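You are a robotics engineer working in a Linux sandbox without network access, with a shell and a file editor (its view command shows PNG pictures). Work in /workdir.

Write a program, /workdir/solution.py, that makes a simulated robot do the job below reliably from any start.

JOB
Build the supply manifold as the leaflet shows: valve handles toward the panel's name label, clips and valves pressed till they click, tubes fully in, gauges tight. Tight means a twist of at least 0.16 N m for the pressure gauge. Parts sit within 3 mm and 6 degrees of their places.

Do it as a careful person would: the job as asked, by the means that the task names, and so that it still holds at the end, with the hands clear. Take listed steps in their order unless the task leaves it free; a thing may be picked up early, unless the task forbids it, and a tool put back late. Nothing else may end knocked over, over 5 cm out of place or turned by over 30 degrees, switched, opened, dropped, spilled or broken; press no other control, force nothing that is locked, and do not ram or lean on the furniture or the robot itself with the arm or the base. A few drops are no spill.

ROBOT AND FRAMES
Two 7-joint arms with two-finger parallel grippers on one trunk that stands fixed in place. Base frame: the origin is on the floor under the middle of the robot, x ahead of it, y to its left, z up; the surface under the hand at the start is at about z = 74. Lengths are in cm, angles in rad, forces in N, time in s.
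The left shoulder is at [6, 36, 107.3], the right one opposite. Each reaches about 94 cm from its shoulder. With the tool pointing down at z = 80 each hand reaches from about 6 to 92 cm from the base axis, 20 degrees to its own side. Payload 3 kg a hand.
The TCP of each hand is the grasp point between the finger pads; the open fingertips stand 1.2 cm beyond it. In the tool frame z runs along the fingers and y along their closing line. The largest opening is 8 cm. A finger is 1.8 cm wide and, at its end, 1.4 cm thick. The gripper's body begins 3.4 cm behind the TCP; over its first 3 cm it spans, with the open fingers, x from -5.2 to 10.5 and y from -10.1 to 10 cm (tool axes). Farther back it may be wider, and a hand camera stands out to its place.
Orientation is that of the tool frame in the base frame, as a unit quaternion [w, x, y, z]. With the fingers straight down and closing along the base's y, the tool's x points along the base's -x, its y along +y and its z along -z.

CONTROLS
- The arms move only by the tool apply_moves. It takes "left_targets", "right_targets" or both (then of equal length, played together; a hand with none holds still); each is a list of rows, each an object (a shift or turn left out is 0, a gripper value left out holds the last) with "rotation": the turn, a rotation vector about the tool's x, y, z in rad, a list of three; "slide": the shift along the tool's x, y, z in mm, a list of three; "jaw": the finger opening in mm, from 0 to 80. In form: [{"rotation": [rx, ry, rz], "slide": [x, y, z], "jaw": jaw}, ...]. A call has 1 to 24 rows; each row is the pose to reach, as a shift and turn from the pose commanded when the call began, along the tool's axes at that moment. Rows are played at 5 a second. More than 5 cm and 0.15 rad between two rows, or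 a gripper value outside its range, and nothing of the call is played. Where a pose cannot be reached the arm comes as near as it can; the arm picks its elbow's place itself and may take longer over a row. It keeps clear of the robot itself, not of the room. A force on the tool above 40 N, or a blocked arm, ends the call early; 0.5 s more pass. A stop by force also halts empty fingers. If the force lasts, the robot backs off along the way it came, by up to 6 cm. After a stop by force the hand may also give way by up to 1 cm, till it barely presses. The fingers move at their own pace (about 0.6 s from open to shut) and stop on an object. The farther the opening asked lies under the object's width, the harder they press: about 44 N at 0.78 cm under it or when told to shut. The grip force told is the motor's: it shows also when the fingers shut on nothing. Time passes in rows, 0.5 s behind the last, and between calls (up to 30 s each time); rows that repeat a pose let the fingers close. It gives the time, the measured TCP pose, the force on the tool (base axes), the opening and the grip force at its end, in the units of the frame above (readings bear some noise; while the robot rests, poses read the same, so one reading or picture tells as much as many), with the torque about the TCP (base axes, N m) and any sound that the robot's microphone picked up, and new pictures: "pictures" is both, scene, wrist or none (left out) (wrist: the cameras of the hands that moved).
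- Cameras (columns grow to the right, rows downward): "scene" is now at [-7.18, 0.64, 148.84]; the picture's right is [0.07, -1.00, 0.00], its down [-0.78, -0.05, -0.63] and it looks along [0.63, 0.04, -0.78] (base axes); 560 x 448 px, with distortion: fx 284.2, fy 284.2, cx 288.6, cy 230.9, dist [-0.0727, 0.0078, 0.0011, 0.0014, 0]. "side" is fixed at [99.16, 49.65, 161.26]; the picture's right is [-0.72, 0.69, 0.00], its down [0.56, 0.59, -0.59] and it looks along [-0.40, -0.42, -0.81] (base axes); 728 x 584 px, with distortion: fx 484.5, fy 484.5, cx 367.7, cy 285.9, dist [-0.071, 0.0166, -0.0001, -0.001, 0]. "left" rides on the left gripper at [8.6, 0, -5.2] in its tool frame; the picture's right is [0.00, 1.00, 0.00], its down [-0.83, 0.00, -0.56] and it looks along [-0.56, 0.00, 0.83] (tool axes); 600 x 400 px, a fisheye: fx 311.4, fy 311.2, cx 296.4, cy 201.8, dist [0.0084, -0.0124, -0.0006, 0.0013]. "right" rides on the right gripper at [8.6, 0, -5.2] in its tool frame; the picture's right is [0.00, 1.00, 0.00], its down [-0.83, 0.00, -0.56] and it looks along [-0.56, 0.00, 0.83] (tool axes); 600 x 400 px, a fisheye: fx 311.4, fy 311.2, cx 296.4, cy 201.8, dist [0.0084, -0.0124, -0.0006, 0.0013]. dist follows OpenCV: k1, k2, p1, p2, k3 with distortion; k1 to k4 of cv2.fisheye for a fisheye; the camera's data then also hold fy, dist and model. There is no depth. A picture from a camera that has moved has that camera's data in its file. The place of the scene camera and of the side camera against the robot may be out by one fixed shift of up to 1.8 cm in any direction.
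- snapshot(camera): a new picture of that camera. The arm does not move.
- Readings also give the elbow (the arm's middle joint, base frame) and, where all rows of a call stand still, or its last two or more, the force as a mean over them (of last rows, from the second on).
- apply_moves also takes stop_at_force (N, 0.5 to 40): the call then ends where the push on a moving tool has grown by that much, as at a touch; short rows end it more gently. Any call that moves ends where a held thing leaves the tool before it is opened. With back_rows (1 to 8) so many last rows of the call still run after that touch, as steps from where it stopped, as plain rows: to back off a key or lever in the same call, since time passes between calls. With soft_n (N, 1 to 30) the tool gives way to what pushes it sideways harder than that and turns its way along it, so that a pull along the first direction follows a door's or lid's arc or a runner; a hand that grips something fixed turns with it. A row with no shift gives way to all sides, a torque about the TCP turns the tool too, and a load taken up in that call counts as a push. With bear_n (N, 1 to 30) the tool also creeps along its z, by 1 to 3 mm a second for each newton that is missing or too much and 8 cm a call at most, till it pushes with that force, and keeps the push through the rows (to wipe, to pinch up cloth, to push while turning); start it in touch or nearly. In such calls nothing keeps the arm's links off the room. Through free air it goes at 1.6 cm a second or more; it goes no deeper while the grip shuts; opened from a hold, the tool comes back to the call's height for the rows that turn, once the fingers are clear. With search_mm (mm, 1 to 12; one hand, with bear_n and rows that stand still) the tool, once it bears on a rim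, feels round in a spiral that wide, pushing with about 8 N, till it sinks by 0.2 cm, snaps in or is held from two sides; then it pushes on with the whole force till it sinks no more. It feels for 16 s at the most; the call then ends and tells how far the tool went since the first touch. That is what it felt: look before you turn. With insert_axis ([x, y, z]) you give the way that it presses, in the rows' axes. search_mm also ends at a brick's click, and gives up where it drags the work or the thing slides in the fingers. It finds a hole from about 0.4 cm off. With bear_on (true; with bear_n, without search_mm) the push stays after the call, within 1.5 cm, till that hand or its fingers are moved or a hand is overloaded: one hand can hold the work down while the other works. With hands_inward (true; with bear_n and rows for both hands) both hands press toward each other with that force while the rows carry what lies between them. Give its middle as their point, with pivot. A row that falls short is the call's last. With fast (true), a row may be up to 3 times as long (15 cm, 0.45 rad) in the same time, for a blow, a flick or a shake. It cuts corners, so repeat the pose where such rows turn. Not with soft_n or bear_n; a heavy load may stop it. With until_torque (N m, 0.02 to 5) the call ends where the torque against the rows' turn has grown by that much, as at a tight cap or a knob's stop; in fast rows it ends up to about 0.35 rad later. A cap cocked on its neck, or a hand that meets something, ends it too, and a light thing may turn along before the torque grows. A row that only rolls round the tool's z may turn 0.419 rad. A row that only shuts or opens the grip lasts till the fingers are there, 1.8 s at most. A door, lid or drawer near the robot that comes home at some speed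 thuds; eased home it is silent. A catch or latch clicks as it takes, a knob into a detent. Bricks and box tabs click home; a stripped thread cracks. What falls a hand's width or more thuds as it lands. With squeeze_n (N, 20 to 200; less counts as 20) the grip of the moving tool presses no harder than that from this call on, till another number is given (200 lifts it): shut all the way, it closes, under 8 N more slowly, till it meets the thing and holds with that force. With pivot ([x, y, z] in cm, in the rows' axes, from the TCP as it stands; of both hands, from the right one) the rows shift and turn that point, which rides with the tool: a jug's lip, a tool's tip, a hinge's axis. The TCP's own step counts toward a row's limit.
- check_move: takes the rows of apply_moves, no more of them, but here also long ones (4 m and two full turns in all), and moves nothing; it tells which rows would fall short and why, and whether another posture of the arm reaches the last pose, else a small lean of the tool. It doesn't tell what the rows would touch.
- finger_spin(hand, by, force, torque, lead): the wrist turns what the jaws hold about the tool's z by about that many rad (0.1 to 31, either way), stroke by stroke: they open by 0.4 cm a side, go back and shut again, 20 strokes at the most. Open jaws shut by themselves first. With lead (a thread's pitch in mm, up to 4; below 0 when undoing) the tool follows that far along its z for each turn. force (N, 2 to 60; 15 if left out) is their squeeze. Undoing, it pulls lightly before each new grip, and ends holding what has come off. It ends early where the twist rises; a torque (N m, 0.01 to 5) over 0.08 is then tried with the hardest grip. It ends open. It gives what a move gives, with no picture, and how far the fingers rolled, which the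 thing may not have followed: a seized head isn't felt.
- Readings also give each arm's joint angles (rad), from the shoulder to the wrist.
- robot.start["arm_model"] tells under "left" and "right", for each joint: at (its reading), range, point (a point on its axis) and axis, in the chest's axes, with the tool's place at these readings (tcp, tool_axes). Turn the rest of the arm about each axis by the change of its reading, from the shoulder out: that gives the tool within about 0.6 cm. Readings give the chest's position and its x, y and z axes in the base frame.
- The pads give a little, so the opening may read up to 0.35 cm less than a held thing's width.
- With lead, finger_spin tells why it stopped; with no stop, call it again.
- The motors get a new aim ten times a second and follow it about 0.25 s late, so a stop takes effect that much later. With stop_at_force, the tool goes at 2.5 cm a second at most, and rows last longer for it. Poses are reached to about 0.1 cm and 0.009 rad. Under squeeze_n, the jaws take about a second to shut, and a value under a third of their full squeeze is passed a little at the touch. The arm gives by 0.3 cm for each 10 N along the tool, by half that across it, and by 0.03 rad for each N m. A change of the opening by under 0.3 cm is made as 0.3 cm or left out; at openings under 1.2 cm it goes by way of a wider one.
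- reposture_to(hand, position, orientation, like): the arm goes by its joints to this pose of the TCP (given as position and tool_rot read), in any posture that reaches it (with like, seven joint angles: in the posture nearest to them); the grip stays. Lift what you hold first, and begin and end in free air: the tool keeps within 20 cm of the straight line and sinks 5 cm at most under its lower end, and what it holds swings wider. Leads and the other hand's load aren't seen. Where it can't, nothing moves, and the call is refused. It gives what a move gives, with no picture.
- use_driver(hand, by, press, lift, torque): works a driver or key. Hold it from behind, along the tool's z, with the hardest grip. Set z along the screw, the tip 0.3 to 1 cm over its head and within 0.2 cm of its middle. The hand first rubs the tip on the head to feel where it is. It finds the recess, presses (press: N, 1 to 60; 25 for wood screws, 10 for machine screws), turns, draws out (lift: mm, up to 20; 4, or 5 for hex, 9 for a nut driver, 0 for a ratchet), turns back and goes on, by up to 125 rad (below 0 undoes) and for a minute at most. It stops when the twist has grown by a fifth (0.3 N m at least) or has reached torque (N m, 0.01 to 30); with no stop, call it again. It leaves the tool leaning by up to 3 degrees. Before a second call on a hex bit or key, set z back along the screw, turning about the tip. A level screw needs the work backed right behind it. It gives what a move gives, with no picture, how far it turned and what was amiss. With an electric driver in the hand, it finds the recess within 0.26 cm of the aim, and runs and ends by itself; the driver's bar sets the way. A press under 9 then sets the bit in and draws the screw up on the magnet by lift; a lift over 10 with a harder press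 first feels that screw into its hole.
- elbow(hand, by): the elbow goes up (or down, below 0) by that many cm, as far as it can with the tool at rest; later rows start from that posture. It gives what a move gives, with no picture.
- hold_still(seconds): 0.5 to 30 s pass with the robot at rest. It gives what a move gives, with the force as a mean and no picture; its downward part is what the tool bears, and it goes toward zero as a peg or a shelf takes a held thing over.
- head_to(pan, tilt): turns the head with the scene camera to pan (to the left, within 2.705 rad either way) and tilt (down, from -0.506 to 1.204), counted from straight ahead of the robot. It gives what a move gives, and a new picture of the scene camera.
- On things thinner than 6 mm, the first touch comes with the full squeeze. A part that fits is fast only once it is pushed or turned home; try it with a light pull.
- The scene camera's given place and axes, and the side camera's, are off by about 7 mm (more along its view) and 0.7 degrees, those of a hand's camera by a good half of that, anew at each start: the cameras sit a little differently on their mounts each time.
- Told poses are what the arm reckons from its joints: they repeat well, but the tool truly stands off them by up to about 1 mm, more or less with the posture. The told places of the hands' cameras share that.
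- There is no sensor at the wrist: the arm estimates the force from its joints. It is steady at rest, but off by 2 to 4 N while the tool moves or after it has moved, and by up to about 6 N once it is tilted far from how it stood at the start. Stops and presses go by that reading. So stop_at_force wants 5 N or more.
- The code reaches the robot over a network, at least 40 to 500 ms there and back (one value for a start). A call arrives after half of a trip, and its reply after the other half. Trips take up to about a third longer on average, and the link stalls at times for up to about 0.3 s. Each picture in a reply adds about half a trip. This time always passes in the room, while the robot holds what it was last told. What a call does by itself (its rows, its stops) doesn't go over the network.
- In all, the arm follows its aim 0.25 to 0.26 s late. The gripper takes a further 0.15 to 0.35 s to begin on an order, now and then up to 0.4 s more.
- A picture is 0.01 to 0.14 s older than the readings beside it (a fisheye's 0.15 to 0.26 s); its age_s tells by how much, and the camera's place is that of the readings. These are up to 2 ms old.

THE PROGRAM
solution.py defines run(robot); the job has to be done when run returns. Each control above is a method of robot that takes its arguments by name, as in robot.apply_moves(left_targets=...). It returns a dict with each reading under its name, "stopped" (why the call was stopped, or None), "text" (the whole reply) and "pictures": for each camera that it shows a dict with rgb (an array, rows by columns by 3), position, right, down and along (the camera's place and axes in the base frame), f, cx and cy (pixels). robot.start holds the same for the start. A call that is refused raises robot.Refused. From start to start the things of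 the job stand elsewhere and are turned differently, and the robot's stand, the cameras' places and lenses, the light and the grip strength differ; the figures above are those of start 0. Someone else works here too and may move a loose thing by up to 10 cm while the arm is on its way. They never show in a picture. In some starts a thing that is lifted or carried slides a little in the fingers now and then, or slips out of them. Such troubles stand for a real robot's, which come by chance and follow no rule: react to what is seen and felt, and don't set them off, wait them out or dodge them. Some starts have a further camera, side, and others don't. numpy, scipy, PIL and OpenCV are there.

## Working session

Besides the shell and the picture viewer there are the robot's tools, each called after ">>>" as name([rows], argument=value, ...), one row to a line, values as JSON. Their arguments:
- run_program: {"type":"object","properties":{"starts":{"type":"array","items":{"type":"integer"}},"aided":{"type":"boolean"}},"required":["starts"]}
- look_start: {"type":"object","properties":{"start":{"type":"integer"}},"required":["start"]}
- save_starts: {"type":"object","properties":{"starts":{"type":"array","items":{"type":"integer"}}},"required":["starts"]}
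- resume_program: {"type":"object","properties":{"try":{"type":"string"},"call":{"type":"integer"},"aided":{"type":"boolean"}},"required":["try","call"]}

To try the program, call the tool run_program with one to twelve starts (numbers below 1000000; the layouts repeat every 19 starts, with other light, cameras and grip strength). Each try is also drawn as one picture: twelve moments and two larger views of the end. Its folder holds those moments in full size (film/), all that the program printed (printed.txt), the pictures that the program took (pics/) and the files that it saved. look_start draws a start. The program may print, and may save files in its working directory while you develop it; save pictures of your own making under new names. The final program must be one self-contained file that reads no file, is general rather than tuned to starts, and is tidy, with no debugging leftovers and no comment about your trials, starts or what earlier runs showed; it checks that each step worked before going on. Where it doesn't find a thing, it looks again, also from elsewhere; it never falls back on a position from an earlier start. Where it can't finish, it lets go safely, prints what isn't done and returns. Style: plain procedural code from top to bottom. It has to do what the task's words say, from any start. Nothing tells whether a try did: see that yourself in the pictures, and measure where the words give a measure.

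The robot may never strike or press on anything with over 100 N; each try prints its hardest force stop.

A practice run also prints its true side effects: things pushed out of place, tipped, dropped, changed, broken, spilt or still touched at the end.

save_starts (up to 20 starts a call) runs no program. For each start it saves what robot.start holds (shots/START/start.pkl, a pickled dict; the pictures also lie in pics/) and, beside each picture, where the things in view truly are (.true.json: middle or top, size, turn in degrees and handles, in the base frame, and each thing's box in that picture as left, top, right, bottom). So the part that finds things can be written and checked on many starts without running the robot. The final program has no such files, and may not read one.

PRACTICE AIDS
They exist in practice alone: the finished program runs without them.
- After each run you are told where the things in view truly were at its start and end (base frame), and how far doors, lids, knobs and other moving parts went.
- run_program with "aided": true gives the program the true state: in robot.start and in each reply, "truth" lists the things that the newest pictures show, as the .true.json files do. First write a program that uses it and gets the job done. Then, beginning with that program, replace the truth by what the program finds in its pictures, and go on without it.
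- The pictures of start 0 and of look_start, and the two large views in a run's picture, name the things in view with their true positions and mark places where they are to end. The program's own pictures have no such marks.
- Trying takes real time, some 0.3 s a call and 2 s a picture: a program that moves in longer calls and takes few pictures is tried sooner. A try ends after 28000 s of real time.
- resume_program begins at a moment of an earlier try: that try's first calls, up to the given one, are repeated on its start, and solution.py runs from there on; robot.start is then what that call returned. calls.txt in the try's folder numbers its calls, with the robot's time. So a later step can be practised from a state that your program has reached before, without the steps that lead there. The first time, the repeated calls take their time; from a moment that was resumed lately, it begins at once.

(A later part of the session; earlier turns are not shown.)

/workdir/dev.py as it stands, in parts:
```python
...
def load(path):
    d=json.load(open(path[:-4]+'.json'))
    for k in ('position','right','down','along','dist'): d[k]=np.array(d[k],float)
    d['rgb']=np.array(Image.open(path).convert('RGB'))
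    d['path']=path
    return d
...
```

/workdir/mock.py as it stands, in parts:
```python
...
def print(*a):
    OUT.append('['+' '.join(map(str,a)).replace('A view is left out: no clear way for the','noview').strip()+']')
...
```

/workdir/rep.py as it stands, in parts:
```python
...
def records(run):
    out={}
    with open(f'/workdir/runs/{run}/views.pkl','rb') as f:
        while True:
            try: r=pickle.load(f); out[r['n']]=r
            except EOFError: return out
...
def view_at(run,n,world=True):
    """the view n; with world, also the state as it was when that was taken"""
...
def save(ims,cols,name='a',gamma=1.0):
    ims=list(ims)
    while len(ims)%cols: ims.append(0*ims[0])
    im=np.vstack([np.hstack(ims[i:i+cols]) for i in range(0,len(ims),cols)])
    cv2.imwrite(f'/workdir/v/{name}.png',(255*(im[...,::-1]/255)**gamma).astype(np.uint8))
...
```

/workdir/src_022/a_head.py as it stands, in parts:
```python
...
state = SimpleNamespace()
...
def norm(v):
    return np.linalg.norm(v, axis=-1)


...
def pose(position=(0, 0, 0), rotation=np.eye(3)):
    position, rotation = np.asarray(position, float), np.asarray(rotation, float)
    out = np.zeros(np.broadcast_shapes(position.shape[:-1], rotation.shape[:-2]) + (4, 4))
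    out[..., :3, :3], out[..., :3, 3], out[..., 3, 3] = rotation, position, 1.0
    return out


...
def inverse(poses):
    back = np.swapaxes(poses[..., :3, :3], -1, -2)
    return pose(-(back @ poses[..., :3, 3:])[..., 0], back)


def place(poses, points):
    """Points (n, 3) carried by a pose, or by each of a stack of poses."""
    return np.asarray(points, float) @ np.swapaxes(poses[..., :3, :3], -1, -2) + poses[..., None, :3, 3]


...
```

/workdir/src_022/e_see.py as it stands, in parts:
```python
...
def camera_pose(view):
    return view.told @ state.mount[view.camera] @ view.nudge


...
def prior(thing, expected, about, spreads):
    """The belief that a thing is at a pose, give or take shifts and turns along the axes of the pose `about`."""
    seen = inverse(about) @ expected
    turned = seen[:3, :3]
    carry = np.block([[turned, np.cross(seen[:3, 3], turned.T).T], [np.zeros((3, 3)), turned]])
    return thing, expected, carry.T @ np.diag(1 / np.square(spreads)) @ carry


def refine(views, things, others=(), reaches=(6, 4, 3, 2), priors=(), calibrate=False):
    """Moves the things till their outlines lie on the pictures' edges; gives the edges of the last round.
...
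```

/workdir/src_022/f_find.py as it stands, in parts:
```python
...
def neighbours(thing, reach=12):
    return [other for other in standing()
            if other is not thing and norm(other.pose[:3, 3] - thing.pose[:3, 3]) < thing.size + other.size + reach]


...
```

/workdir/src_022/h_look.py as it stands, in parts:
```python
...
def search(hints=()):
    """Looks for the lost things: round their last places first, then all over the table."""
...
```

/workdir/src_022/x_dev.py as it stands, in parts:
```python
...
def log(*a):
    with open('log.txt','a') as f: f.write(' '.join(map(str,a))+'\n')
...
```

```bash
cd /workdir && n=$(grep -n 't=953.8' runs/022_start414/log.txt | cut -d: -f1); sed -n "$((n-52)),${n}p" runs/022_start414/log.txt | sed 's/ q=\[[^]]*\]//' | grep -v 'j-1 .* |  *$' | cut -c1-290 | tail -36; grep -v '^  #' runs/022_start414/log.txt | grep -B24 't=953.8' | grep -E 'plan_step|handover|fit_held'| cut -c1-260
```

```text
pick: DONE
handover left [55.93  2.07 92.58] r[ 42.2 -44.4  31.7] take [-0.  -0.   3.2] r[-178.5   23.5    0. ] 2.599114078176605 1.868643
  #431 909.1 repos r  {'position': [53.61, -18.38, 90.24], 'orientation': [-0.01, -0.34, 0.94, -0.0], 'like': [0.35, 0.15, 0.0, 2.36, -0.01, 0.64, -0.33]} -> p=[53.57, -18.37, 90.22] F=[-0.2, -0.8, 0.0] M=[0.12, -0.11, 0.09] o=3.5 g=0.0 ap=11 | 
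  #432 912.9 apply r 16r [-20.9  52.2 -46.1] 1.81 j35.0  -> p=[51.88, -12.98, 94.84] F=[1.3, -0.6, 0.1] M=[0.08, -0.07, 0.31] o=3.5 g=0.1 ap=13 | 
  #433 916.5 apply r 15r [63.  21.5 -5.9] 1.69 j35.0  -> p=[50.44, -7.93, 98.99] F=[0.4, 0.4, 0.6] M=[-0.07, -0.13, 0.35] o=3.5 g=0.1 ap=10 | 
  #435 look left pic 436
  #436 look right pic 437
fit_held: valve sup 0.67 moved in tool [ 0.   -0.02 -0.04] r[ 0.8 -0.3 -0.1] now [55.97  2.1  92.53] r[ 42.2 -45.   32.7] T[err [-0.01 -0.02 -0.  ] dyaw 1 tilt 61/62 z 92.3]
  #438 923.3 apply r 5r [0. 0. 0.] 0.0 j0.0  -> p=[54.62, -0.35, 94.13] F=[1.06, 0.54, 1.95] M=[-0.22, -0.15, 0.5] o=2.5 g=35.8 ap=7 | 
  #439 924.9 apply r 5r [0. 0. 0.] 0.0 j0.0  -> p=[54.62, -0.35, 94.13] F=[0.97, 0.57, 1.99] M=[-0.22, -0.15, 0.49] o=2.5 g=35.7 ap=7 | 
  #440 926.8 apply l 5r [0. 0. 0.] 0.0 j35.0  -> p=[57.4, 4.48, 91.67] F=[-3.13, -2.16, -1.42] M=[0.19, -0.24, 0.13] o=3.52 g=0.0 ap=7 | 
  #442 look right pic 443
fit_held: valve sup 0.77 moved in tool [ 0.03  0.02 -0.06] r[ 1.  -0.8 -0.2] now [55.93  2.07 92.57] r[ 42.7 -44.4  33.6] T[err [ 0.07 -0.06 -0.08] dyaw 2 tilt 61/62 z 92.2]
hand_over: DONE
  #446 look right pic 447
fit_panel: sup 0.85/152 moved [-0.07  0.02  0.03] r[-0.  0. -0.]
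astray: h0.66/66 | [-0.04  0.05  0.02] r[-0.3  0.  -0.5]
fit_held: valve sup 0.76 moved in tool [-0.01  0.01 -0.01] r[-0.2 -0.1 -0.1] now [ 58.93 -18.7   88.17] r[ -0.6   0.1 174.6] T[err [ 0.12  0.01 -0.07] dyaw 1 tilt 0/1 z 88.1]
  #448 look right pic 449
fit_panel: sup 0.85/137 moved [ 0.05  0.   -0.  ] r[ 0. -0.  0.]
astray: h0.74/42 | [ 0.04 -0.02  0.01] r[-0.1  0.   0.2]
fit_held: valve sup 0.77 moved in tool [ 0.02 -0.01  0.02] r[-0.1  0.1 -3.2] now [ 58.99 -18.89  85.63] r[  0.2  -0.1 178.3] T[err [ 0.11  0.02 -0.03] dyaw 4 tilt 0/2 z 85.6]
  #450 look right pic 451
fit_panel: sup 0.84/131 moved [-0.03  0.02 -0.01] r[-0.  0. -0.]
astray: h0.54/40 | [ 0.01  0.07 -0.01] r[-0.5  0.  -0.5]
fit_held: valve sup 0.75 moved in tool [-0.   -0.01  0.  ] r[-0.2  0.1 -0.5] now [ 59.   -18.87  85.65] r[  0.1  -0.5 175.1] T[err [ 0.16  0.01 -0.05] dyaw 5 tilt 0/2 z 85.6]
line_up: DONE
  #451 945.1 apply r 9r [-0.4 -0.3 24.2] 0.0 j-1 {'stop_at_force': 8} -> p=[59.12, -18.98, 86.97] F=[1.5, -0.2, 0.9] M=[0.03, 0.05, 0.04] o=2.5 g=35.3 ap=35 | stopped in row 9 (right hand): the force on the tool changed by as much as was asked; the commanded pose now lies on the row's line
  #455 948.9 apply r 2r [ 0.2 -0.2  3.6] 0.0 j-1  -> p=[59.13, -18.89, 86.44] F=[-4.0, -1.0, 20.0] M=[-0.03, 0.0, 0.2] o=2.52 g=35.7 ap=35 | heard: snap
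  #457 look right pic 458
fit_held: valve sup 0.71 moved in tool [ 0.02  0.03 -0.02] r[ 0.9 -0.3  7. ] now [ 59.03 -18.85  83.3 ] r[ -0.    0.7 168.1] T[err [0.07 0.07 0.  ] dyaw -2 tilt 0/2 z 83.3]
  #458 951.8 apply r 5r [0. 0. 0.] 0.0 j35.0  -> p=[58.93, -18.97, 86.23] F=[0.79, 0.27, 1.19] M=[-0.06, -0.1, 0.21] o=3.52 g=0.1 ap=35 | 
  #460 look right pic 461
fit_panel: sup 0.86/137 moved [ 0.   -0.03  0.01] r[-0. -0. -0.]
sits_on_seat: True sup 0.63/76 off [-0.06  0.03 -0.05] r[ 1.4  0.5 -3.6] T[err [-0.01  0.09 -0.02] dyaw 1 tilt 1/2 z 83.3] panel T[err [-0.03  0.1   0.02] dyaw -0 tilt 0/0 z 77.4]
mount: DONE valve off seat [0. 0. 0.] r[0. 0. 0.] in panel [-8.35  4.98  9.27] r[0. 0. 0.] t=953.8
plan_step: 1.5s cost 8.8 valve at [39.31 33.11 76.2 ] r[ 29.9 -86.9  25.1] left w2.60 grasp [ 0.68  0.18 -2.8 ] r[ 11.8 -89.4  11.8] lean 12 way ('[-0.  -0.   3.2] r[-178.5   23.5    0. ]', 1.6) mounting True goal [ 58.99 -18.83  83.31] r[  0.    0.1 174.8]
fit_held: valve sup 0.65 moved in tool [ 0.05  0.01 -0.04] r[-0.6 -0.  -1.6] now [39.19 33.14 80.37] r[ 29.5 -84.6  27.2] T[err [-0.12  0.04 -0.06] dyaw 20 tilt 89/90 z 80.3]
handover left [55.93  2.07 92.58] r[ 42.2 -44.4  31.7] take [-0.  -0.   3.2] r[-178.5   23.5    0. ] 2.599114078176605 1.868643
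fit_held: valve sup 0.67 moved in tool [ 0.   -0.02 -0.04] r[ 0.8 -0.3 -0.1] now [55.97  2.1  92.53] r[ 42.2 -45.   32.7] T[err [-0.01 -0.02 -0.  ] dyaw 1 tilt 61/62 z 92.3]
fit_held: valve sup 0.77 moved in tool [ 0.03  0.02 -0.06] r[ 1.  -0.8 -0.2] now [55.93  2.07 92.57] r[ 42.7 -44.4  33.6] T[err [ 0.07 -0.06 -0.08] dyaw 2 tilt 61/62 z 92.2]
fit_held: valve sup 0.76 moved in tool [-0.01  0.01 -0.01] r[-0.2 -0.1 -0.1] now [ 58.93 -18.7   88.17] r[ -0.6   0.1 174.6] T[err [ 0.12  0.01 -0.07] dyaw 1 tilt 0/1 z 88.1]
fit_held: valve sup 0.77 moved in tool [ 0.02 -0.01  0.02] r[-0.1  0.1 -3.2] now [ 58.99 -18.89  85.63] r[  0.2  -0.1 178.3] T[err [ 0.11  0.02 -0.03] dyaw 4 tilt 0/2 z 85.6]
fit_held: valve sup 0.75 moved in tool [-0.   -0.01  0.  ] r[-0.2  0.1 -0.5] now [ 59.   -18.87  85.65] r[  0.1  -0.5 175.1] T[err [ 0.16  0.01 -0.05] dyaw 5 tilt 0/2 z 85.6]
fit_held: valve sup 0.71 moved in tool [ 0.02  0.03 -0.02] r[ 0.9 -0.3  7. ] now [ 59.03 -18.85  83.3 ] r[ -0.    0.7 168.1] T[err [0.07 0.07 0.  ] dyaw -2 tilt 0/2 z 83.3]
```

```bash
cd /workdir && cat > vyaw.py <<'E'
"""true valve yaw on the panel right after mounting, and in the last views"""
import sys,glob,re,pickle,numpy as np
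from types import SimpleNamespace
def recs(d):
    out=[]
    with open(d+'/views.pkl','rb') as f:
        while True:
            try: r=pickle.load(f); out.append((r['n'],r['truth']))
            except EOFError: return out
for d in sorted(glob.glob('/workdir/runs/'+sys.argv[1])):
    L=open(d+'/log.txt').read().split('\n'); R=recs(d); out=[]; n=0
    def true(n,p,last=False):
        for k,T in (R[::-1] if last else [r for r in R if r[0]==n]):
            pan=[x for x in T or [] if 'panel' in x['name']]; v=[x for x in T or [] if 'valve' in x['name'] and np.linalg.norm(np.array(x['centre'])-p)<1.6]
            if pan and v: return (v[0]['yaw']-pan[0]['yaw']+180)%360-180
    for i,l in enumerate(L):
        m=re.match(r'  #\d+ look \w+ pic (\d+)',l)
        if m: n=int(m[1])
        if l.startswith('fit_held: valve'): p=np.array(re.search(r'now \[(.*?)\]',l)[1].split(),float)
        if l.startswith('sits_on_seat'): est=float(re.search(r'r\[(.*?)\]',l)[1].split()[2])
        if l.startswith('mount: DONE valve'):
            a,b=true(n,p),true(n,p,True); out.append(f"{est:+.1f}"+(f"({a:+.0f}>{b:+.0f})" if a is not None and b is not None else ''))
    print(d[-12:],' '.join(out))
E
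python3 vyaw.py '02[12]_*'
```

```text
021_start400 -0.2(+0>-1) +0.4(+1>+1) -0.4(+0>+0) +0.0 +0.7 -0.6(-1>-1)
021_start402 +1.4(+1>+1) -0.9(+0>+0) -0.8(+0>+0) -0.0 +0.5 -1.0(+0>+0)
021_start405 -0.9(+0>+0) +1.3(+1>+1) +0.4(-1>+0) +0.5(+0>+0) -2.0 +1.2
021_start407 +0.3(+1>+0) +0.1(+1>+1) +0.3(+1>+1) -0.9 -0.2 -2.0(-1>-1)
021_start408 +4.1(+0>+0) +0.8(+0>+0) -0.4(+1>+1) -0.6 -0.2(-1>-1) -0.9
021_start411 +0.4(+1>+1) +1.0(+1>+1) +1.0(+0>+0) +1.3(+1>+1) +0.8
021_start412 -0.0(+0>-1) +0.6(+0>+0) -1.3(-1>-1) +0.2 -0.1 -0.3(-1>-1)
021_start413 +2.0(+1>+1) -0.4(+0>-1) -1.9(-4>-4) -0.2 +0.5(+0>+0) -5.3
021_start414 +0.2(+0>+0) +0.3(+0>+0) +2.3(+1>+1) -0.4
021_start415 -1.6(+0>+1) +0.4(+0>+1) +0.4(+0>+0) +0.2 +0.0(+0>+0) +0.4
021_start416 -0.4(+0>+0) +1.7(+0>+0) +1.1(+0>+0) -0.8 +0.8 +0.6(+0>+1)
021_start417 -0.2(+1>+1) +0.2(+0>+0) -0.7(-1>-1) +1.8 -0.3(+0>+0) -0.6
022_start411 +0.0(+0>+0) +1.0(+1>+1) +1.1(+1>+1) +0.6(+1>+1) +0.1 +0.3
022_start414 +1.7(+2>+2) -1.1(-1>-1) -3.6(-5>-5) +0.5 +0.1 +0.2(+0>+0)
022_start437 -0.8(-1>-1) +0.3(+0>+0) -0.4(+0>+0) -0.7 -0.4 -1.3(+0>+0)
022_start439 -0.2(+0>+0) +0.2(+0>+0) -2.7(-4>-3) -2.6 +1.1 +0.8(+0>+0)
022_start441 +1.2(+2>+2) +0.6(+1>+1) +1.7(+2>+2) +0.3 -0.6 +1.3(+1>+1)
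022_start442 -1.1(-1>-1) +0.4(-1>-1) +0.1(-1>-1) -0.6 +0.5(+0>+0) -1.1
022_start444 +1.2(+1>+1) +0.6(+0>+0) -0.0(-1>-1) -0.2 +0.2 +0.3(+0>+0)
022_start447 -0.2(+1>+1) -0.0(-1>-1) +0.3(+0>+0) +0.3(+0>+0) +1.0 -0.2
022_start448 -1.1(+0>-1) -0.0(+0>+0) -1.2(-3>-3) -0.1 -0.0 -0.2(-1>-1)
022_start450 -0.5(+0>-1) +1.3(+1>+1) +0.7(+0>+0) -1.9 -0.1 -1.1(-2>-2)
022_start453 +0.4(+1>+1) -0.4(+0>+0) +0.1(-1>-1) +0.2 +0.1 -0.4(+0>+0)
022_start455 +0.2(+1>+1) -0.3(+0>+1) -0.5(+1>+1) +3.5 -1.7(-1>-1) -0.8
```

```bash
cd /workdir && cat src/e_see.py && cat held.py
```

```text
# ---------------------------------------------------------------- pictures

def camera_pose(view):
    return view.told @ state.mount[view.camera] @ view.nudge


def project(view, points, camera=None):
    """Pixel columns and rows of points in the base frame."""
    camera = camera_pose(view) if camera is None else camera
    x, y, z = np.moveaxis(((points - camera[:3, 3]) @ camera[:3, :3]).astype(np.float32), -1, 0)
    k = view.lens["dist"]
    if view.lens["model"] == "fisheye":
        radius = np.sqrt(x * x + y * y) + 1e-9
        angle = np.arctan2(radius, z)
        square = angle * angle
        scale = angle * (1 + square * (k[0] + square * (k[1] + square * (k[2] + square * k[3])))) / radius
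    else:
        z = np.maximum(z, 1e-3)
        square = np.minimum((x * x + y * y) / (z * z), 2.0)
        scale = (1 + square * (k[0] + square * (k[1] + square * k[4]))) / z
    return view.lens["cx"] + view.lens["f"] * scale * x, view.lens["cy"] + view.lens["fy"] * scale * y


def sample(image, columns, rows):
    """The image's values at a two-dimensional array of places; 0 outside."""
    return cv2.remap(image, columns.astype(np.float32), rows.astype(np.float32), cv2.INTER_LINEAR)


def pixel_rays(view, columns, rows):
    """Rays of a hand camera through pixels, in the camera's axes."""
    pixels = np.stack([columns, rows], -1)
    flat = (pixels - [view.lens["cx"], view.lens["cy"]]) / [view.lens["f"], view.lens["fy"]]
    angles = np.linspace(0, 1.4, 50)
    bent = angles * (1 + sum(k * angles ** (2 * power + 2) for power, k in enumerate(view.lens["dist"])))
    angle = np.interp(norm(flat), bent, angles)[..., None]
    return np.concatenate([unit(flat) * np.sin(angle), np.cos(angle)], -1)


TABLE_GREEN = np.array([92.0, 107.0, 91.0])
SHADES = {"green": [(62, 72, 60), (80, 92, 78), (95, 110, 94), (103, 119, 102)],
          "wood": [(98, 74, 47), (128, 98, 64), (156, 122, 84), (163, 129, 89), (173, 139, 98), (190, 152, 108)],
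          "brass": [(67, 58, 21), (85, 50, 10), (115, 67, 15), (122, 76, 22), (129, 83, 28), (137, 94, 36),
                    (170, 126, 55), (213, 168, 81), (236, 204, 109), (258, 255, 185)],
          "copper": [(110, 46, 6), (133, 63, 18), (139, 73, 30), (184, 109, 57)],
          "red": [(70, 11, 7), (97, 35, 21), (126, 35, 24), (106, 53, 35), (141, 47, 37), (156, 69, 62), (211, 140, 134)],
          "blue": [(8, 20, 47), (44, 43, 55), (38, 47, 73), (73, 59, 62), (43, 67, 120), (59, 78, 125), (142, 154, 188)],
          "black": [(16, 16, 14), (31, 22, 15), (45, 22, 4), (39, 36, 32), (68, 66, 65)],
          "white": [(180, 173, 163), (213, 204, 193), (250, 238, 222)]}


def hue_space(colours):
    """Colours as brightness and two tints, scaled so that 1 is a slight difference."""
    total = colours.sum(-1) + 45
    red, green, blue = np.moveaxis(colours, -1, 0)
    return np.stack([5 * np.log(total), 55 * (red - green) / total, 40 * (green - blue) / total], -1)


@functools.lru_cache(None)
def colour_table():
    """For each colour, in steps of 4, how much it looks like each material."""
    colours = hue_space(4 * np.indices((80, 80, 80), np.float32).reshape(3, -1).T + 2)
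    likeness = [sum((1 + ((colours - shade) ** 2).sum(1) / 5) ** -4 for shade in hue_space(np.float32(SHADES[name])))
                for name in COLOURS[:-1]]
    likeness = np.stack(likeness + [np.full(len(colours), 0.004, np.float32)], 1)
    return np.round(255 * likeness / likeness.sum(1, keepdims=True)).astype(np.uint8)


def white_balance(pictures):
    """The gains that give the table its usual green."""
    pixels = np.concatenate([cv2.blur(rgb, (5, 5))[::4, ::4].reshape(-1, 3) for rgb in pictures]).astype(float)
    red, green, blue = pixels.T
    return TABLE_GREEN / np.median(pixels[(green > 1.04 * red) & (green > blue) & (green < 1.5 * red)], 0)


def read_colours(view):
    """Gives a view its balanced light and its materials' shares."""
    balanced = (view.rgb * state.gain[view.camera]).astype(np.float32)
    view.light = np.minimum(cv2.GaussianBlur(balanced ** 2, (0, 0), 0.7) / 2, 65535).astype(np.uint16)
    view.shares = colour_table()[np.minimum(cv2.GaussianBlur(balanced, (0, 0), 0.7) / 4, 79).astype(int) @ [6400, 80, 1]]
    return view


FIELD = math.cos(1.04)


def open_pixels(view):
    """Where a hand camera's picture shows the room and not the hands."""
    height, width = view.rgb.shape[:2]
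    rays = pixel_rays(view, *np.meshgrid(np.arange(1.5, width, 4), np.arange(1.5, height, 4))).reshape(-1, 3)
    camera = camera_pose(view)
    free = (cast(screens(view), camera[:3, 3], rays @ camera[:3, :3].T)[1] < 0) & (rays[:, 2] > FIELD)
    return cv2.resize(free.reshape(-1, width // 4).astype(np.uint8), (width, height), interpolation=cv2.INTER_NEAREST)


def new_view(camera, picture, hands=None, loads=()):
    told = frame(picture["position"], picture["along"], picture["right"])
    return SimpleNamespace(camera=camera, told=told, nudge=np.eye(4), lens=picture, rgb=picture["rgb"], hands=hands,
                           loads=loads)


def screens(view, things=()):
    """The solids of the hands in a view, and of what they carried, unless that is one of the things."""
    return np.concatenate([view.hands] + [solids for load, solids in view.loads if not among(load, things)])


def hand_solids(tool, width, own):
    solids = np.concatenate([finger_shape(width), PALM[:1] if own else PALM])
    return placed(tool, solids, 0.1 if own else 0.25)


# ---------------------------------------------------------------- fitting shapes to edges in the pictures

def outline(thing, eye):
    """Points on the outlines of a thing's solids as seen from the eye, their outward normals and their solids."""
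    eye = place(inverse(thing.pose), [eye])[0]
    samples, owners = thing.rims
    sight = samples[:, 0] - eye
    turning = (samples[:, 2] * sight).sum(1) * (samples[:, 3] * sight).sum(1) < 0
    samples, normals = samples[turning], unit(np.cross(sight, samples[:, 1]))[turning]
    normals *= np.sign((normals * (samples[:, 2] + samples[:, 3])).sum(1))[:, None]
    points, normals, owners = [samples[:, 0]], [normals], [owners[turning]]
    for index in np.nonzero(thing.solids["round"] & (thing.solids["half"][:, 2] > 0.1))[0]:
        where, (radius, _, half) = thing.solids["pose"][index], thing.solids["half"][index]
        x, y, _ = (eye - where[:3, 3]) @ where[:3, :3]
        angles = math.atan2(y, x) + np.array([-1, 1]) * math.acos(radius / max(math.hypot(x, y), radius))
        count = math.ceil(2 * half / thing.spacing)
        out = np.repeat(np.cos(angles)[:, None] * X + np.sin(angles)[:, None] * Y, count, 0)
        along = np.tile((2 * np.arange(count) + 1) / count - 1, 2)[:, None] * half * Z
        points.append(place(where, radius * out + along))
        normals.append(out @ where[:3, :3].T)
        owners.append(np.full(2 * count, index))
    return place(thing.pose, np.concatenate(points)), np.concatenate(normals) @ thing.pose[:3, :3].T, np.concatenate(owners)


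def in_sight(view, points, things=()):
    camera, (columns, rows), (height, width) = camera_pose(view), project(view, points), view.rgb.shape[:2]
    sight = points - camera[:3, 3]
    framed = (columns > 1) & (columns < width - 2) & (rows > 1) & (rows < height - 2) & (unit(sight) @ camera[:3, 2] > FIELD)
    return framed & (cast(screens(view, things), camera[:3, 3], unit(sight))[0] > norm(sight))


def scenery(things):
    """The solids of the things and of the table, and the index of each thing's first solid."""
    solids = [placed(thing.pose, thing.solids) for thing in things] + [state.table]
    return np.concatenate(solids), np.cumsum([0] + [len(own) for own in solids])


def expected_edges(view, things, solids, firsts):
    """The borders between materials that the things should show in a view."""
    eye = camera_pose(view)[:3, 3]
    outlines = [outline(thing, eye) for thing in things]
    points, normals, owners = (np.concatenate(part) for part in zip(*outlines))
    which = np.repeat(np.arange(len(things)), [len(part[0]) for part in outlines])
    owners = owners + firsts[which]
    pixel = norm(points - eye) / view.lens["f"]
    keep = np.all([in_sight(view, points + way * pixel[:, None] * normals, things) for way in (-4, 4)], 0)
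    points, normals, owners, which, pixel = (part[keep] for part in (points, normals, owners, which, pixel))
    aside, solids = 1.3 * pixel[:, None] * normals, np.concatenate([solids, screens(view, things)])
    depth, first = cast(solids, eye, unit(np.concatenate([points - aside, points + aside]) - eye))
    (_, depth), (inner, outer) = depth.reshape(2, -1), first.reshape(2, -1)
    inside, outside = solids["colour"][owners], np.where(outer < 0, len(COLOURS) - 1, solids["colour"][outer])
    keep = (inner == owners) & (inside != outside) & (inside < len(COLOURS) - 1) & (depth > norm(points - eye) - 0.5)
    # White looks like wood in the shade, so its border with black is looked for from the black side.
    swap = (inside == COLOURS.index("white")) & (outside == COLOURS.index("black"))
    inside[swap], outside[swap], normals[swap] = outside[swap], inside[swap], -normals[swap]
    spacing = np.array([thing.spacing for thing in things])[which]
    edges = dict(points=points, normals=normals, which=which, owners=owners, pixel=pixel, inside=inside,
                 outside=outside, worth=np.minimum(spacing / pixel / 6, 1.0))
    return SimpleNamespace(view=view, **{name: part[keep] for name, part in edges.items()})


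def find_edges(edges, reach):
    """Looks across each expected border for the real one: its offset in pixels, and how clear it is."""
    view, steps, every = edges.view, np.arange(-reach - 3, reach + 4), np.arange(len(edges.points))
    columns, rows = project(view, edges.points[:, None] + steps[:, None] * (edges.pixel[:, None] * edges.normals)[:, None])
    light = np.float32(2) * sample(view.light, columns, rows)
    height, width = view.rgb.shape[:2]
    spots = np.clip(np.rint(rows).astype(int), 0, height - 1), np.clip(np.rint(columns).astype(int), 0, width - 1)
    inside, outside = (view.shares[(*spots, colour[:, None])] / 255 for colour in (edges.inside, edges.outside))
    outside[edges.outside == len(COLOURS) - 1] = 0.7
    count = 2 * reach + 1
    before = np.maximum(inside[:, :count], inside[:, 1:count + 1])
    after = 1 - np.minimum(inside[:, 5:-1], inside[:, 6:])
    fitting = before * after * (0.4 + 0.6 * np.maximum(outside[:, 5:-1], outside[:, 6:]))
    fitting *= (spots[0][:, 6:] % (height - 1) > 0) & (spots[1][:, 6:] % (width - 1) > 0)
    change = norm(light[:, 3:-1] - light[:, 1:-3])
    peak, contrast = change[:, 1:-1], change[:, 1:-1] / np.sqrt(4 * light[:, 3:-3].mean(2) + 100)
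    clear = fitting * (peak >= change[:, :-2]) * (peak > change[:, 2:]) * contrast / (contrast + 10)
    best = (clear * np.sqrt(contrast) * np.exp(-(steps[3:-3] / reach) ** 2)).argmax(1)
    left, middle, right = (change[every, best + step] for step in range(3))
    edges.offsets = best - reach + np.clip(0.5 * (right - left) / np.maximum(2 * middle - left - right, 1e-6), -1, 1)
    edges.clear, edges.filled = clear[every, best], inside[:, max(reach - 2, 0):reach + 2].max(1)


def small_move(step):
    return moved(spin(step[3:]), step[:3])


def move_vector(step):
    return np.concatenate([step[:3, 3], turn_vector(step)])


def prior(thing, expected, about, spreads):
    """The belief that a thing is at a pose, give or take shifts and turns along the axes of the pose `about`."""
    seen = inverse(about) @ expected
    turned = seen[:3, :3]
    carry = np.block([[turned, np.cross(seen[:3, 3], turned.T).T], [np.zeros((3, 3)), turned]])
    return thing, expected, carry.T @ np.diag(1 / np.square(spreads)) @ carry


def refine(views, things, others=(), reaches=(6, 4, 3, 2), priors=(), calibrate=False):
    """Moves the things till their outlines lie on the pictures' edges; gives the edges of the last round.

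    Each view may give a little, as the arm's reckoning does; with `calibrate`, the cameras' places on their
    mounts are fitted as well.
    """
    first_view, first_mount = len(things), len(things) + len(views)
    size, found = 6 * (first_mount + len(ARMS)), []
    for reach in reaches:
        solids, firsts = scenery([*things, *others])
        found = [expected_edges(view, things, solids, firsts) for view in views]
        slopes, measured = [], [edges for edges in found if len(edges.points)]
        for edges in measured:
            find_edges(edges, reach)
            number, camera = [view is edges.view for view in views].index(True), camera_pose(edges.view)
            own, shake = np.zeros((len(edges.points), 6)), -leverage(camera, edges.points, edges.normals)
            for index, thing in enumerate(things):
                its = edges.which == index
                own[its] = leverage(thing.pose, edges.points[its], edges.normals[its])
            values = np.concatenate([own, shake, shake * calibrate], 1) / edges.pixel[:, None]
            starts = np.broadcast_arrays(edges.which, first_view + number, first_mount + ARMS.index(edges.view.camera))
            columns = 6 * np.stack(starts, 1)[..., None] + np.arange(6)
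            slopes.append(sparse.csr_matrix((values.ravel(), columns.ravel(), 18 * np.arange(len(own) + 1)), (len(own), size)))
        if not slopes:
            break
        spreads = [[1.5] * 3 + [0.4] * 3] * len(things) + [VIEW_SPREAD] * len(views) + [MOUNT_SPREAD] * len(ARMS)
        strayed = [np.zeros(6)] * len(things) + [move_vector(view.nudge) for view in views]
        strayed += [move_vector(state.mount[arm]) * calibrate for arm in ARMS]
        blocks = [np.diag(1 / np.square(spread)) for spread in spreads]
        for thing, expected, block in priors:
            index = [thing is other for other in things].index(True)
            blocks[index], strayed[index] = block, move_vector(inverse(expected) @ thing.pose)
        stiffness, strayed = block_diag(*blocks), np.concatenate(strayed)
        slope, offsets = sparse.vstack(slopes, "csr"), np.concatenate([edges.offsets for edges in measured])
        trust, step = np.concatenate([edges.clear * edges.worth for edges in measured]) / 0.5 ** 2, np.zeros(size)
        for scale in (reach, reach / 2, reach / 3):
            weighted = (sparse.diags(trust / (1 + ((offsets - slope @ step) / scale) ** 2) ** 2) @ slope).T
            step = np.linalg.solve((weighted @ slope).toarray() + stiffness, weighted @ offsets - stiffness @ strayed)
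        for edges, slope in zip(measured, slopes):
            edges.offsets = edges.offsets - slope @ step
        moves = [small_move(part) for part in step.reshape(-1, 6)]
        for thing, move in zip(things, moves):
            thing.pose = thing.pose @ move
        for view, move in zip(views, moves[len(things):]):
            view.nudge = view.nudge @ move
        for arm, move in zip(ARMS, moves[-2:]):
            state.mount[arm] = state.mount[arm] @ move
    return [edges for edges in found if len(edges.points)]


VIEW_SPREAD = [0.03] * 3 + [0.001] * 3
MOUNT_SPREAD = [0.4] * 3 + [0.008] * 3


def leverage(where, points, normals):
    """How far points go along their normals for small shifts and turns about a pose's own axes."""
    points, normals = (points - where[:3, 3]) @ where[:3, :3], normals @ where[:3, :3]
    return np.concatenate([normals, np.cross(points, normals)], 1)


def support(found, index=0):
    """The share of a thing's expected borders that the pictures show, and how much border was expected."""
    seen = expected = 0.0
    for edges in found:
        own, astray = edges.which == index, edges.offsets / np.maximum(1.3, 0.07 / edges.pixel)
        seen += (edges.worth * np.minimum(edges.clear / 0.4, 1) / (1 + astray ** 4))[own].sum()
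        expected += edges.worth[own].sum()
    return seen / (expected + 1), expected


def gainsaid(found):
    """The share of the expected borders that lack their own material on the inner side."""
    wrong = sum(edges.worth[edges.filled < 0.4].sum() for edges in found)
    return (wrong + 1) / (sum(edges.worth.sum() for edges in found) + 1)


def bareness(views, thing):
    """The share of a thing's place in the views that shows bare table or wood instead."""
    solids, firsts = scenery([thing, *neighbours(thing)])
    points, bare = place(thing.pose, thing.points), []
    for view in views:
        eye = camera_pose(view)[:3, 3]
        first = cast(solids, eye, unit(points - eye))[1]
        shown = in_sight(view, points, [thing]) & (first >= 0) & (first < firsts[1])
        bare += list(sample(view.shares, *project(view, points[None]))[0, shown, :2].sum(1) / 255)
    return sum(bare) / (len(bare) + 5)
"""python3 held.py RUN:pic ... -> v/a.png : crops round the held part, with the outline expected before the fit"""
from rep import *
import sys
ims=[]
for a in sys.argv[1:]:
    run,n=a.split(':'); run=run[:3]+'_start'+run[4:]; v=view_at(run,int(n)); im=(v.rgb*state.gain[v.camera]).clip(0,255).astype(np.uint8)
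    th=next(iter(state.holds.values())).thing if state.holds else min(loose_parts(),key=lambda t:norm(t.pose[:3,3]-tool_pose(v.camera)[:3,3]))
    c,r=project(v,th.pose[None,:3,3]); x,y=int(np.clip(c[0],0,599)),int(np.clip(r[0],0,399))
    im=cv2.resize(np.pad(im,((120,120),(120,120),(0,0)))[y:y+240,x:x+240],None,fx=2,fy=2,interpolation=cv2.INTER_CUBIC)
    for cc,rr in zip(*project(v,outline(th,camera_pose(v)[:3,3])[0])): cv2.circle(im,(int((cc-x+120)*2),int((rr-y+120)*2)),1,(0,255,0),-1)
    cv2.putText(im,a,(5,15),0,0.5,(255,255,0)); ims.append(im)
save(ims,min(len(ims),3),gamma=0.7)
```

```bash
cd /workdir && cat > t43.py <<'E'
from rep import *
import sys
rows=[]
for run in sys.argv[2:]:
    R=records(run)
    for n,r in R.items():
        T=r['truth'] or []; pan=[x for x in T if 'panel' in x['name']]
        if not pan or not any(t['kind']=='valve' and t['mounted'] for t in r['things']): continue
        v=None
        for i,t in enumerate(r['things']):
            if t['kind']!='valve' or not t['mounted']: continue
            tv=[x for x in T if 'valve' in x['name'] and norm(np.array(x['centre'])-t['pose'][:3,3])<1.6]
            if not tv or norm(r['tool'][r['arm']][:3,3]-t['pose'][:3,3])>26: continue
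            if v is None: v=view_at(run,n)
            th=state.things[i]; p0=th.pose; v.nudge=np.eye(4)
            eye=place(inverse(p0),[camera_pose(v)[:3,3]])[0]
            f=refine([v],[th],neighbours(th),(7,5,4,3),[prior(th,p0,p0,[0.1,0.1,0.1,0.015,0.015,0.1])])
            yaw=math.degrees(math.atan2(th.pose[1,0],th.pose[0,0])); th.pose=p0
            if not f: continue
            e=f[0]; h=e.owners==5; w=(e.clear*e.worth*(np.abs(e.normals@p0[:3,0])>0.7))[h].sum()
            rows.append((math.degrees(math.atan2(abs(eye[0]),-eye[1])),math.degrees(math.atan2(norm(eye[:2]),eye[2])),norm(eye),w,(yaw-tv[0]['yaw']+180)%360-180))
np.save(sys.argv[1],rows)
E
export OMP_NUM_THREADS=1 OPENBLAS_NUM_THREADS=1; (timeout 560 python3 t43.py /tmp/a.npy 022_start414 022_start439 022_start448 022_start455 & timeout 560 python3 t43.py /tmp/b.npy 021_start413 021_start408 022_start441 022_start450; wait); python3 - <<'E'
import numpy as np
A=np.concatenate([np.load('/tmp/a.npy'),np.load('/tmp/b.npy')]); print(len(A))
for lo,hi in ((0,30),(30,60),(60,100),(100,140),(140,181)):
  for s0,s1 in ((0,25),(25,45),(45,90)):
    B=A[(A[:,0]>=lo)&(A[:,0]<hi)&(A[:,1]>=s0)&(A[:,1]<s1)&(A[:,3]>1)]
    if len(B): print(lo,s0,len(B),'d%.0f w%.1f'%(B[:,2].mean(),B[:,3].mean()),'rms %.1f p95 %.1f max %.1f'%(np.sqrt((B[:,4]**2).mean()),np.percentile(abs(B[:,4]),95),abs(B[:,4]).max()))
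for lo,hi in ((0,1),(1,2),(2,3),(3,5),(5,8),(8,99)):
    B=A[(A[:,3]>=lo)&(A[:,3]<hi)]
    if len(B): print('w',lo,len(B),'rms %.1f p95 %.1f max %.1f'%(np.sqrt((B[:,4]**2).mean()),np.percentile(abs(B[:,4]),95),abs(B[:,4]).max()))
E
```

```text
1800
0 0 44 d20 w6.8 rms 1.1 p95 2.2 max 3.1
0 25 140 d25 w8.6 rms 0.9 p95 1.6 max 3.8
0 45 204 d21 w8.3 rms 0.9 p95 1.7 max 5.1
30 0 65 d18 w2.7 rms 1.0 p95 1.8 max 2.6
30 25 107 d23 w3.6 rms 0.9 p95 1.5 max 1.9
30 45 55 d23 w6.0 rms 1.2 p95 2.5 max 4.2
60 0 37 d19 w2.3 rms 0.9 p95 1.8 max 2.0
60 25 130 d19 w1.7 rms 1.1 p95 1.9 max 3.4
60 45 5 d16 w1.2 rms 1.0 p95 1.7 max 1.9
100 0 75 d16 w8.5 rms 0.8 p95 1.4 max 1.9
100 25 98 d20 w3.7 rms 1.1 p95 1.8 max 3.2
100 45 17 d22 w4.3 rms 0.9 p95 2.0 max 2.4
140 0 49 d19 w4.6 rms 1.1 p95 2.2 max 4.0
140 25 33 d19 w4.1 rms 1.0 p95 2.0 max 2.8
140 45 13 d26 w3.0 rms 1.0 p95 1.9 max 2.3
w 0 727 rms 1.6 p95 3.5 max 6.6
w 1 314 rms 1.1 p95 1.9 max 5.1
w 2 113 rms 1.2 p95 2.4 max 5.1
w 3 117 rms 1.2 p95 2.4 max 3.8
w 5 217 rms 0.9 p95 1.6 max 4.2
w 8 312 rms 0.7 p95 1.4 max 2.3
```

```bash
cd /workdir && grep -v '^  #' runs/022_start447/log.txt | grep -n -E '^(!!|plan_step|== check|mount:|search|set_down|get_rid|handover|tell_ends)' | grep -B4 -A3 '!!' | cut -c1-250 | head -70; grep -n -B2 -A2 'fell short\|above 40\|40 N' runs/022_start447/log.txt | cut -c1-330 | head -24
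```

```text
113:plan_step: 2.8s cost 8.0 tube at [ 46.48 -28.97  78.64] r[ -0.1  -0.1 129.6] right w1.58 grasp [-0.02 -0.08  2.99] r[-134.8 -103.5  -17.8] lean 15 way None mounting False goal [ 48.5  -16.5   77.75] r[ -0.    0.  -50.4]
120:set_down: DONE
121:== checkpoint 221
122:plan_step: 0.2s cost 3.0 clip at [ 45.09 -34.08  75.56] r[-21.6   5.7 144.6] left w5.80 grasp [-0.45  0.    1.  ] r[180.   0.   0.] lean 17 way None mounting True goal [44.77  7.06 80.4 ] r[  0.  -0. 173.]
125:!! pick: the left hand did not get to its aim (it fell short)
126:!! advance: the left hand did not get to its aim (it fell short)
127:!! travel: no clear way for the right hand
128:!! travel: no clear way for the right hand
129:!! travel: no clear way for the right hand
130:!! travel: no clear way for the right hand
131:!! travel: no clear way for the right hand
132:!! travel: no clear way for the right hand
133:!! travel: no clear way for the left hand
134:!! travel: no clear way for the left hand
135:!! travel: no clear way for the left hand
139:!! travel: no clear way for the left hand
140:!! travel: no clear way for the left hand
141:!! travel: no clear way for the left hand
142:!! travel: no clear way for the left hand
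143:!! travel: no clear way for the left hand
144:!! travel: no clear way for the left hand
145:!! travel: no clear way for the left hand
146:!! travel: no clear way for the left hand
147:!! travel: no clear way for the left hand
148:!! travel: no clear way for the left hand
149:!! travel: no clear way for the left hand
150:!! travel: no clear way for the left hand
151:!! travel: no clear way for the left hand
152:!! travel: no clear way for the left hand
153:!! travel: no clear way for the left hand
154:!! travel: no clear way for the left hand
155:!! travel: no clear way for the left hand
156:!! travel: no clear way for the left hand
157:!! travel: no clear way for the right hand
158:!! travel: no clear way for the right hand
159:!! travel: no clear way for the right hand
160:!! travel: no clear way for the right hand
161:!! travel: no clear way for the right hand
162:!! travel: no clear way for the right hand
163:!! travel: no clear way for the right hand
167:search: lacking {}
168:== checkpoint 252
169:plan_step: 0.3s cost 3.6 clip at [ 45.12 -33.98  75.47] r[ -0.3   0.1 146. ] left w5.80 grasp [-0.19  0.    0.97] r[  -0. -165.   -0.] lean 15 way None mounting True goal [44.74  7.01 80.46] r[ -0.    0.  173.1]
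--
307:handover left [58.29  3.88 93.55] r[ 45.9  -6.3 119. ] take [-0.25  0.25  2.51] r[ 58.  140.  -15.5] 2.5989225819372055 1.4359505
324:mount: DONE valve off seat [0. 0. 0.] r[0. 0. 0.] in panel [-8.29  5.04  9.22] r[0. 0. 0.] t=1324.1
325:== checkpoint 518
326:plan_step: 6.0s cost 0.9 tube at [59.86 27.42 78.65] r[ -0.1  -0.1 172.8] left w1.58 grasp [-0.  -0.   0.7] r[-166.3  -68.9   -0. ] lean 0 way None mounting True goal [53.33 -2.87 87.99] r[ -0.   -0.  173.2]
329:!! pick: a tube is no longer where it was
330:!! advance: a tube is no longer where it was
334:search: lacking {}
335:== checkpoint 536
336:plan_step: 5.7s cost 0.9 tube at [59.83 27.22 78.63] r[ -0.2   0.1 172.8] left w1.58 grasp [0.  0.  0.7] r[-178.5   23.5    0. ] lean 0 way None mounting True goal [53.32 -2.98 88.03] r[  0.   -0.1 173.1]
344:!! travel: no clear way for the right hand
359:mount: DONE tube off seat [0. 0. 0.] r[0. 0. 0.] in panel [ 2.39  4.99 13.97] r[0. 0. 0.] t=1433.8
360:== checkpoint 572
361:plan_step: 4.1s cost 1.4 tube at [45.81 26.86 78.64] r[ -0.    0.1 172.8] right w1.58 grasp [-0.   0.   0.7] r[127.3 127.3  -0. ] lean 0 way None mounting True goal [58.75 -3.67 88.06] r[  0.   -0.  173.1]
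381:!! line_up: the right hand did not get to its aim (stopped in row 2 (right hand): the force on the tool changed by as much as was asked; the commanded pose now lies on the row's line, as far along as the tool got)
382:!! mount: the right hand did not get to its aim (stopped in row 2 (right hand): the force on the tool changed by as much as was asked; the commanded pose now lies on the row's line, as far along as the tool got)
383:!! advance: the right hand did not get to its aim (stopped in row 2 (right hand): the force on the tool changed by as much as was asked; the commanded pose now lies on the row's line, as far along as the tool got)
384:== checkpoint 600
388:!! travel: no clear way for the left hand
403:mount: DONE tube off seat [0. 0. 0.] r[0. 0. 0.] in panel [-2.93  4.98 13.97] r[0. 0. 0.] t=1527.2
404:== checkpoint 624
405:plan_step: 2.4s cost 1.6 tube at [47.15 45.17 77.76] r[ 0.1  0.  39.6] left w1.58 grasp [ 0.16 -0.09  3.38] r[ -42.8 -159.8   -5.6] lean 15 way None mounting True goal [63.99 -4.28 87.98] r[  0.   -0.  173.1]
353-  #229 438.6 apply l 14r [-1.7  0.4 44.8] 0.17 j-1 {'stop_at_force': 9} -> p=[45.35, -34.1, 79.37] F=[0.2, -0.6, 0.3] M=[-0.08, -0.06, -0.3] o=6.75 g=0.1 q=[1.04, 1.46, 0.08, 0.38, -0.09, 1.29, 0.48] ap=15 | left hand out of reach, approached as far as the arm can: row 8 (row 8: the arm is stretched; short by 0.5 cm and 0.0 
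354-  #230 440.5 apply l 5r [0. 0. 0.] 0.0 j67.0  -> p=[45.35, -34.11, 79.38] F=[0.12, -0.63, 0.4] M=[-0.09, -0.07, -0.3] o=6.75 g=0.0 q=[1.04, 1.46, 0.08, 0.38, -0.09, 1.29, 0.48] ap=15 | 
355:!! pick: the left hand did not get to its aim (it fell short)
356:!! advance: the left hand did not get to its aim (it fell short)
357-!! travel: no clear way for the right hand
358-!! travel: no clear way for the right hand
--
673-  #407 1090.6 apply r 2r [0.  0.3 3.6] 0.0 j-1  -> p=[53.29, -2.75, 86.29] F=[-0.5, 0.2, 11.8] M=[0.09, 0.13, 0.24] o=2.55 g=32.9 q=[0.38, 0.42, 0.24, 2.1, -0.19, 0.67, -1.23] ap=23 | 
674-  #408 1091.9 apply r 2r [-0.   0.2  3.6] 0.0 j-1  -> p=[53.32, -2.73, 86.05] F=[-1.9, -0.2, 13.5] M=[-0.08, 0.2, 0.23] o=2.55 g=33.1 q=[0.38, 0.42, 0.24, 2.09, -0.19, 0.67, -1.23] ap=23 | 
675:  #409 1093.1 apply r 2r [-0.1  0.4  3.6] 0.0 j-1  -> p=[53.3, -2.76, 85.83] F=[0.8, 2.3, -1.1] M=[-0.03, 0.0, 0.22] o=2.55 g=32.7 q=[0.38, 0.43, 0.24, 2.09, -0.19, 0.66, -1.23] ap=23 | heard: snap / stopped in row 2 (right hand): the force on the tool passed its limit at 40 N (the readings are from after the stop); the comm
676-  #410 look right pic 411
677-fit_held: valve sup 0.87 moved in tool [-0.    0.01  0.03] r[ 0.1 -0.6 -0. ] now [53.35 -2.87 83.28] r[  0.3  -0.4 173.3] T[err [-0.06 -0.06  0.02] dyaw -1 tilt 0/1 z 83.3]
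```

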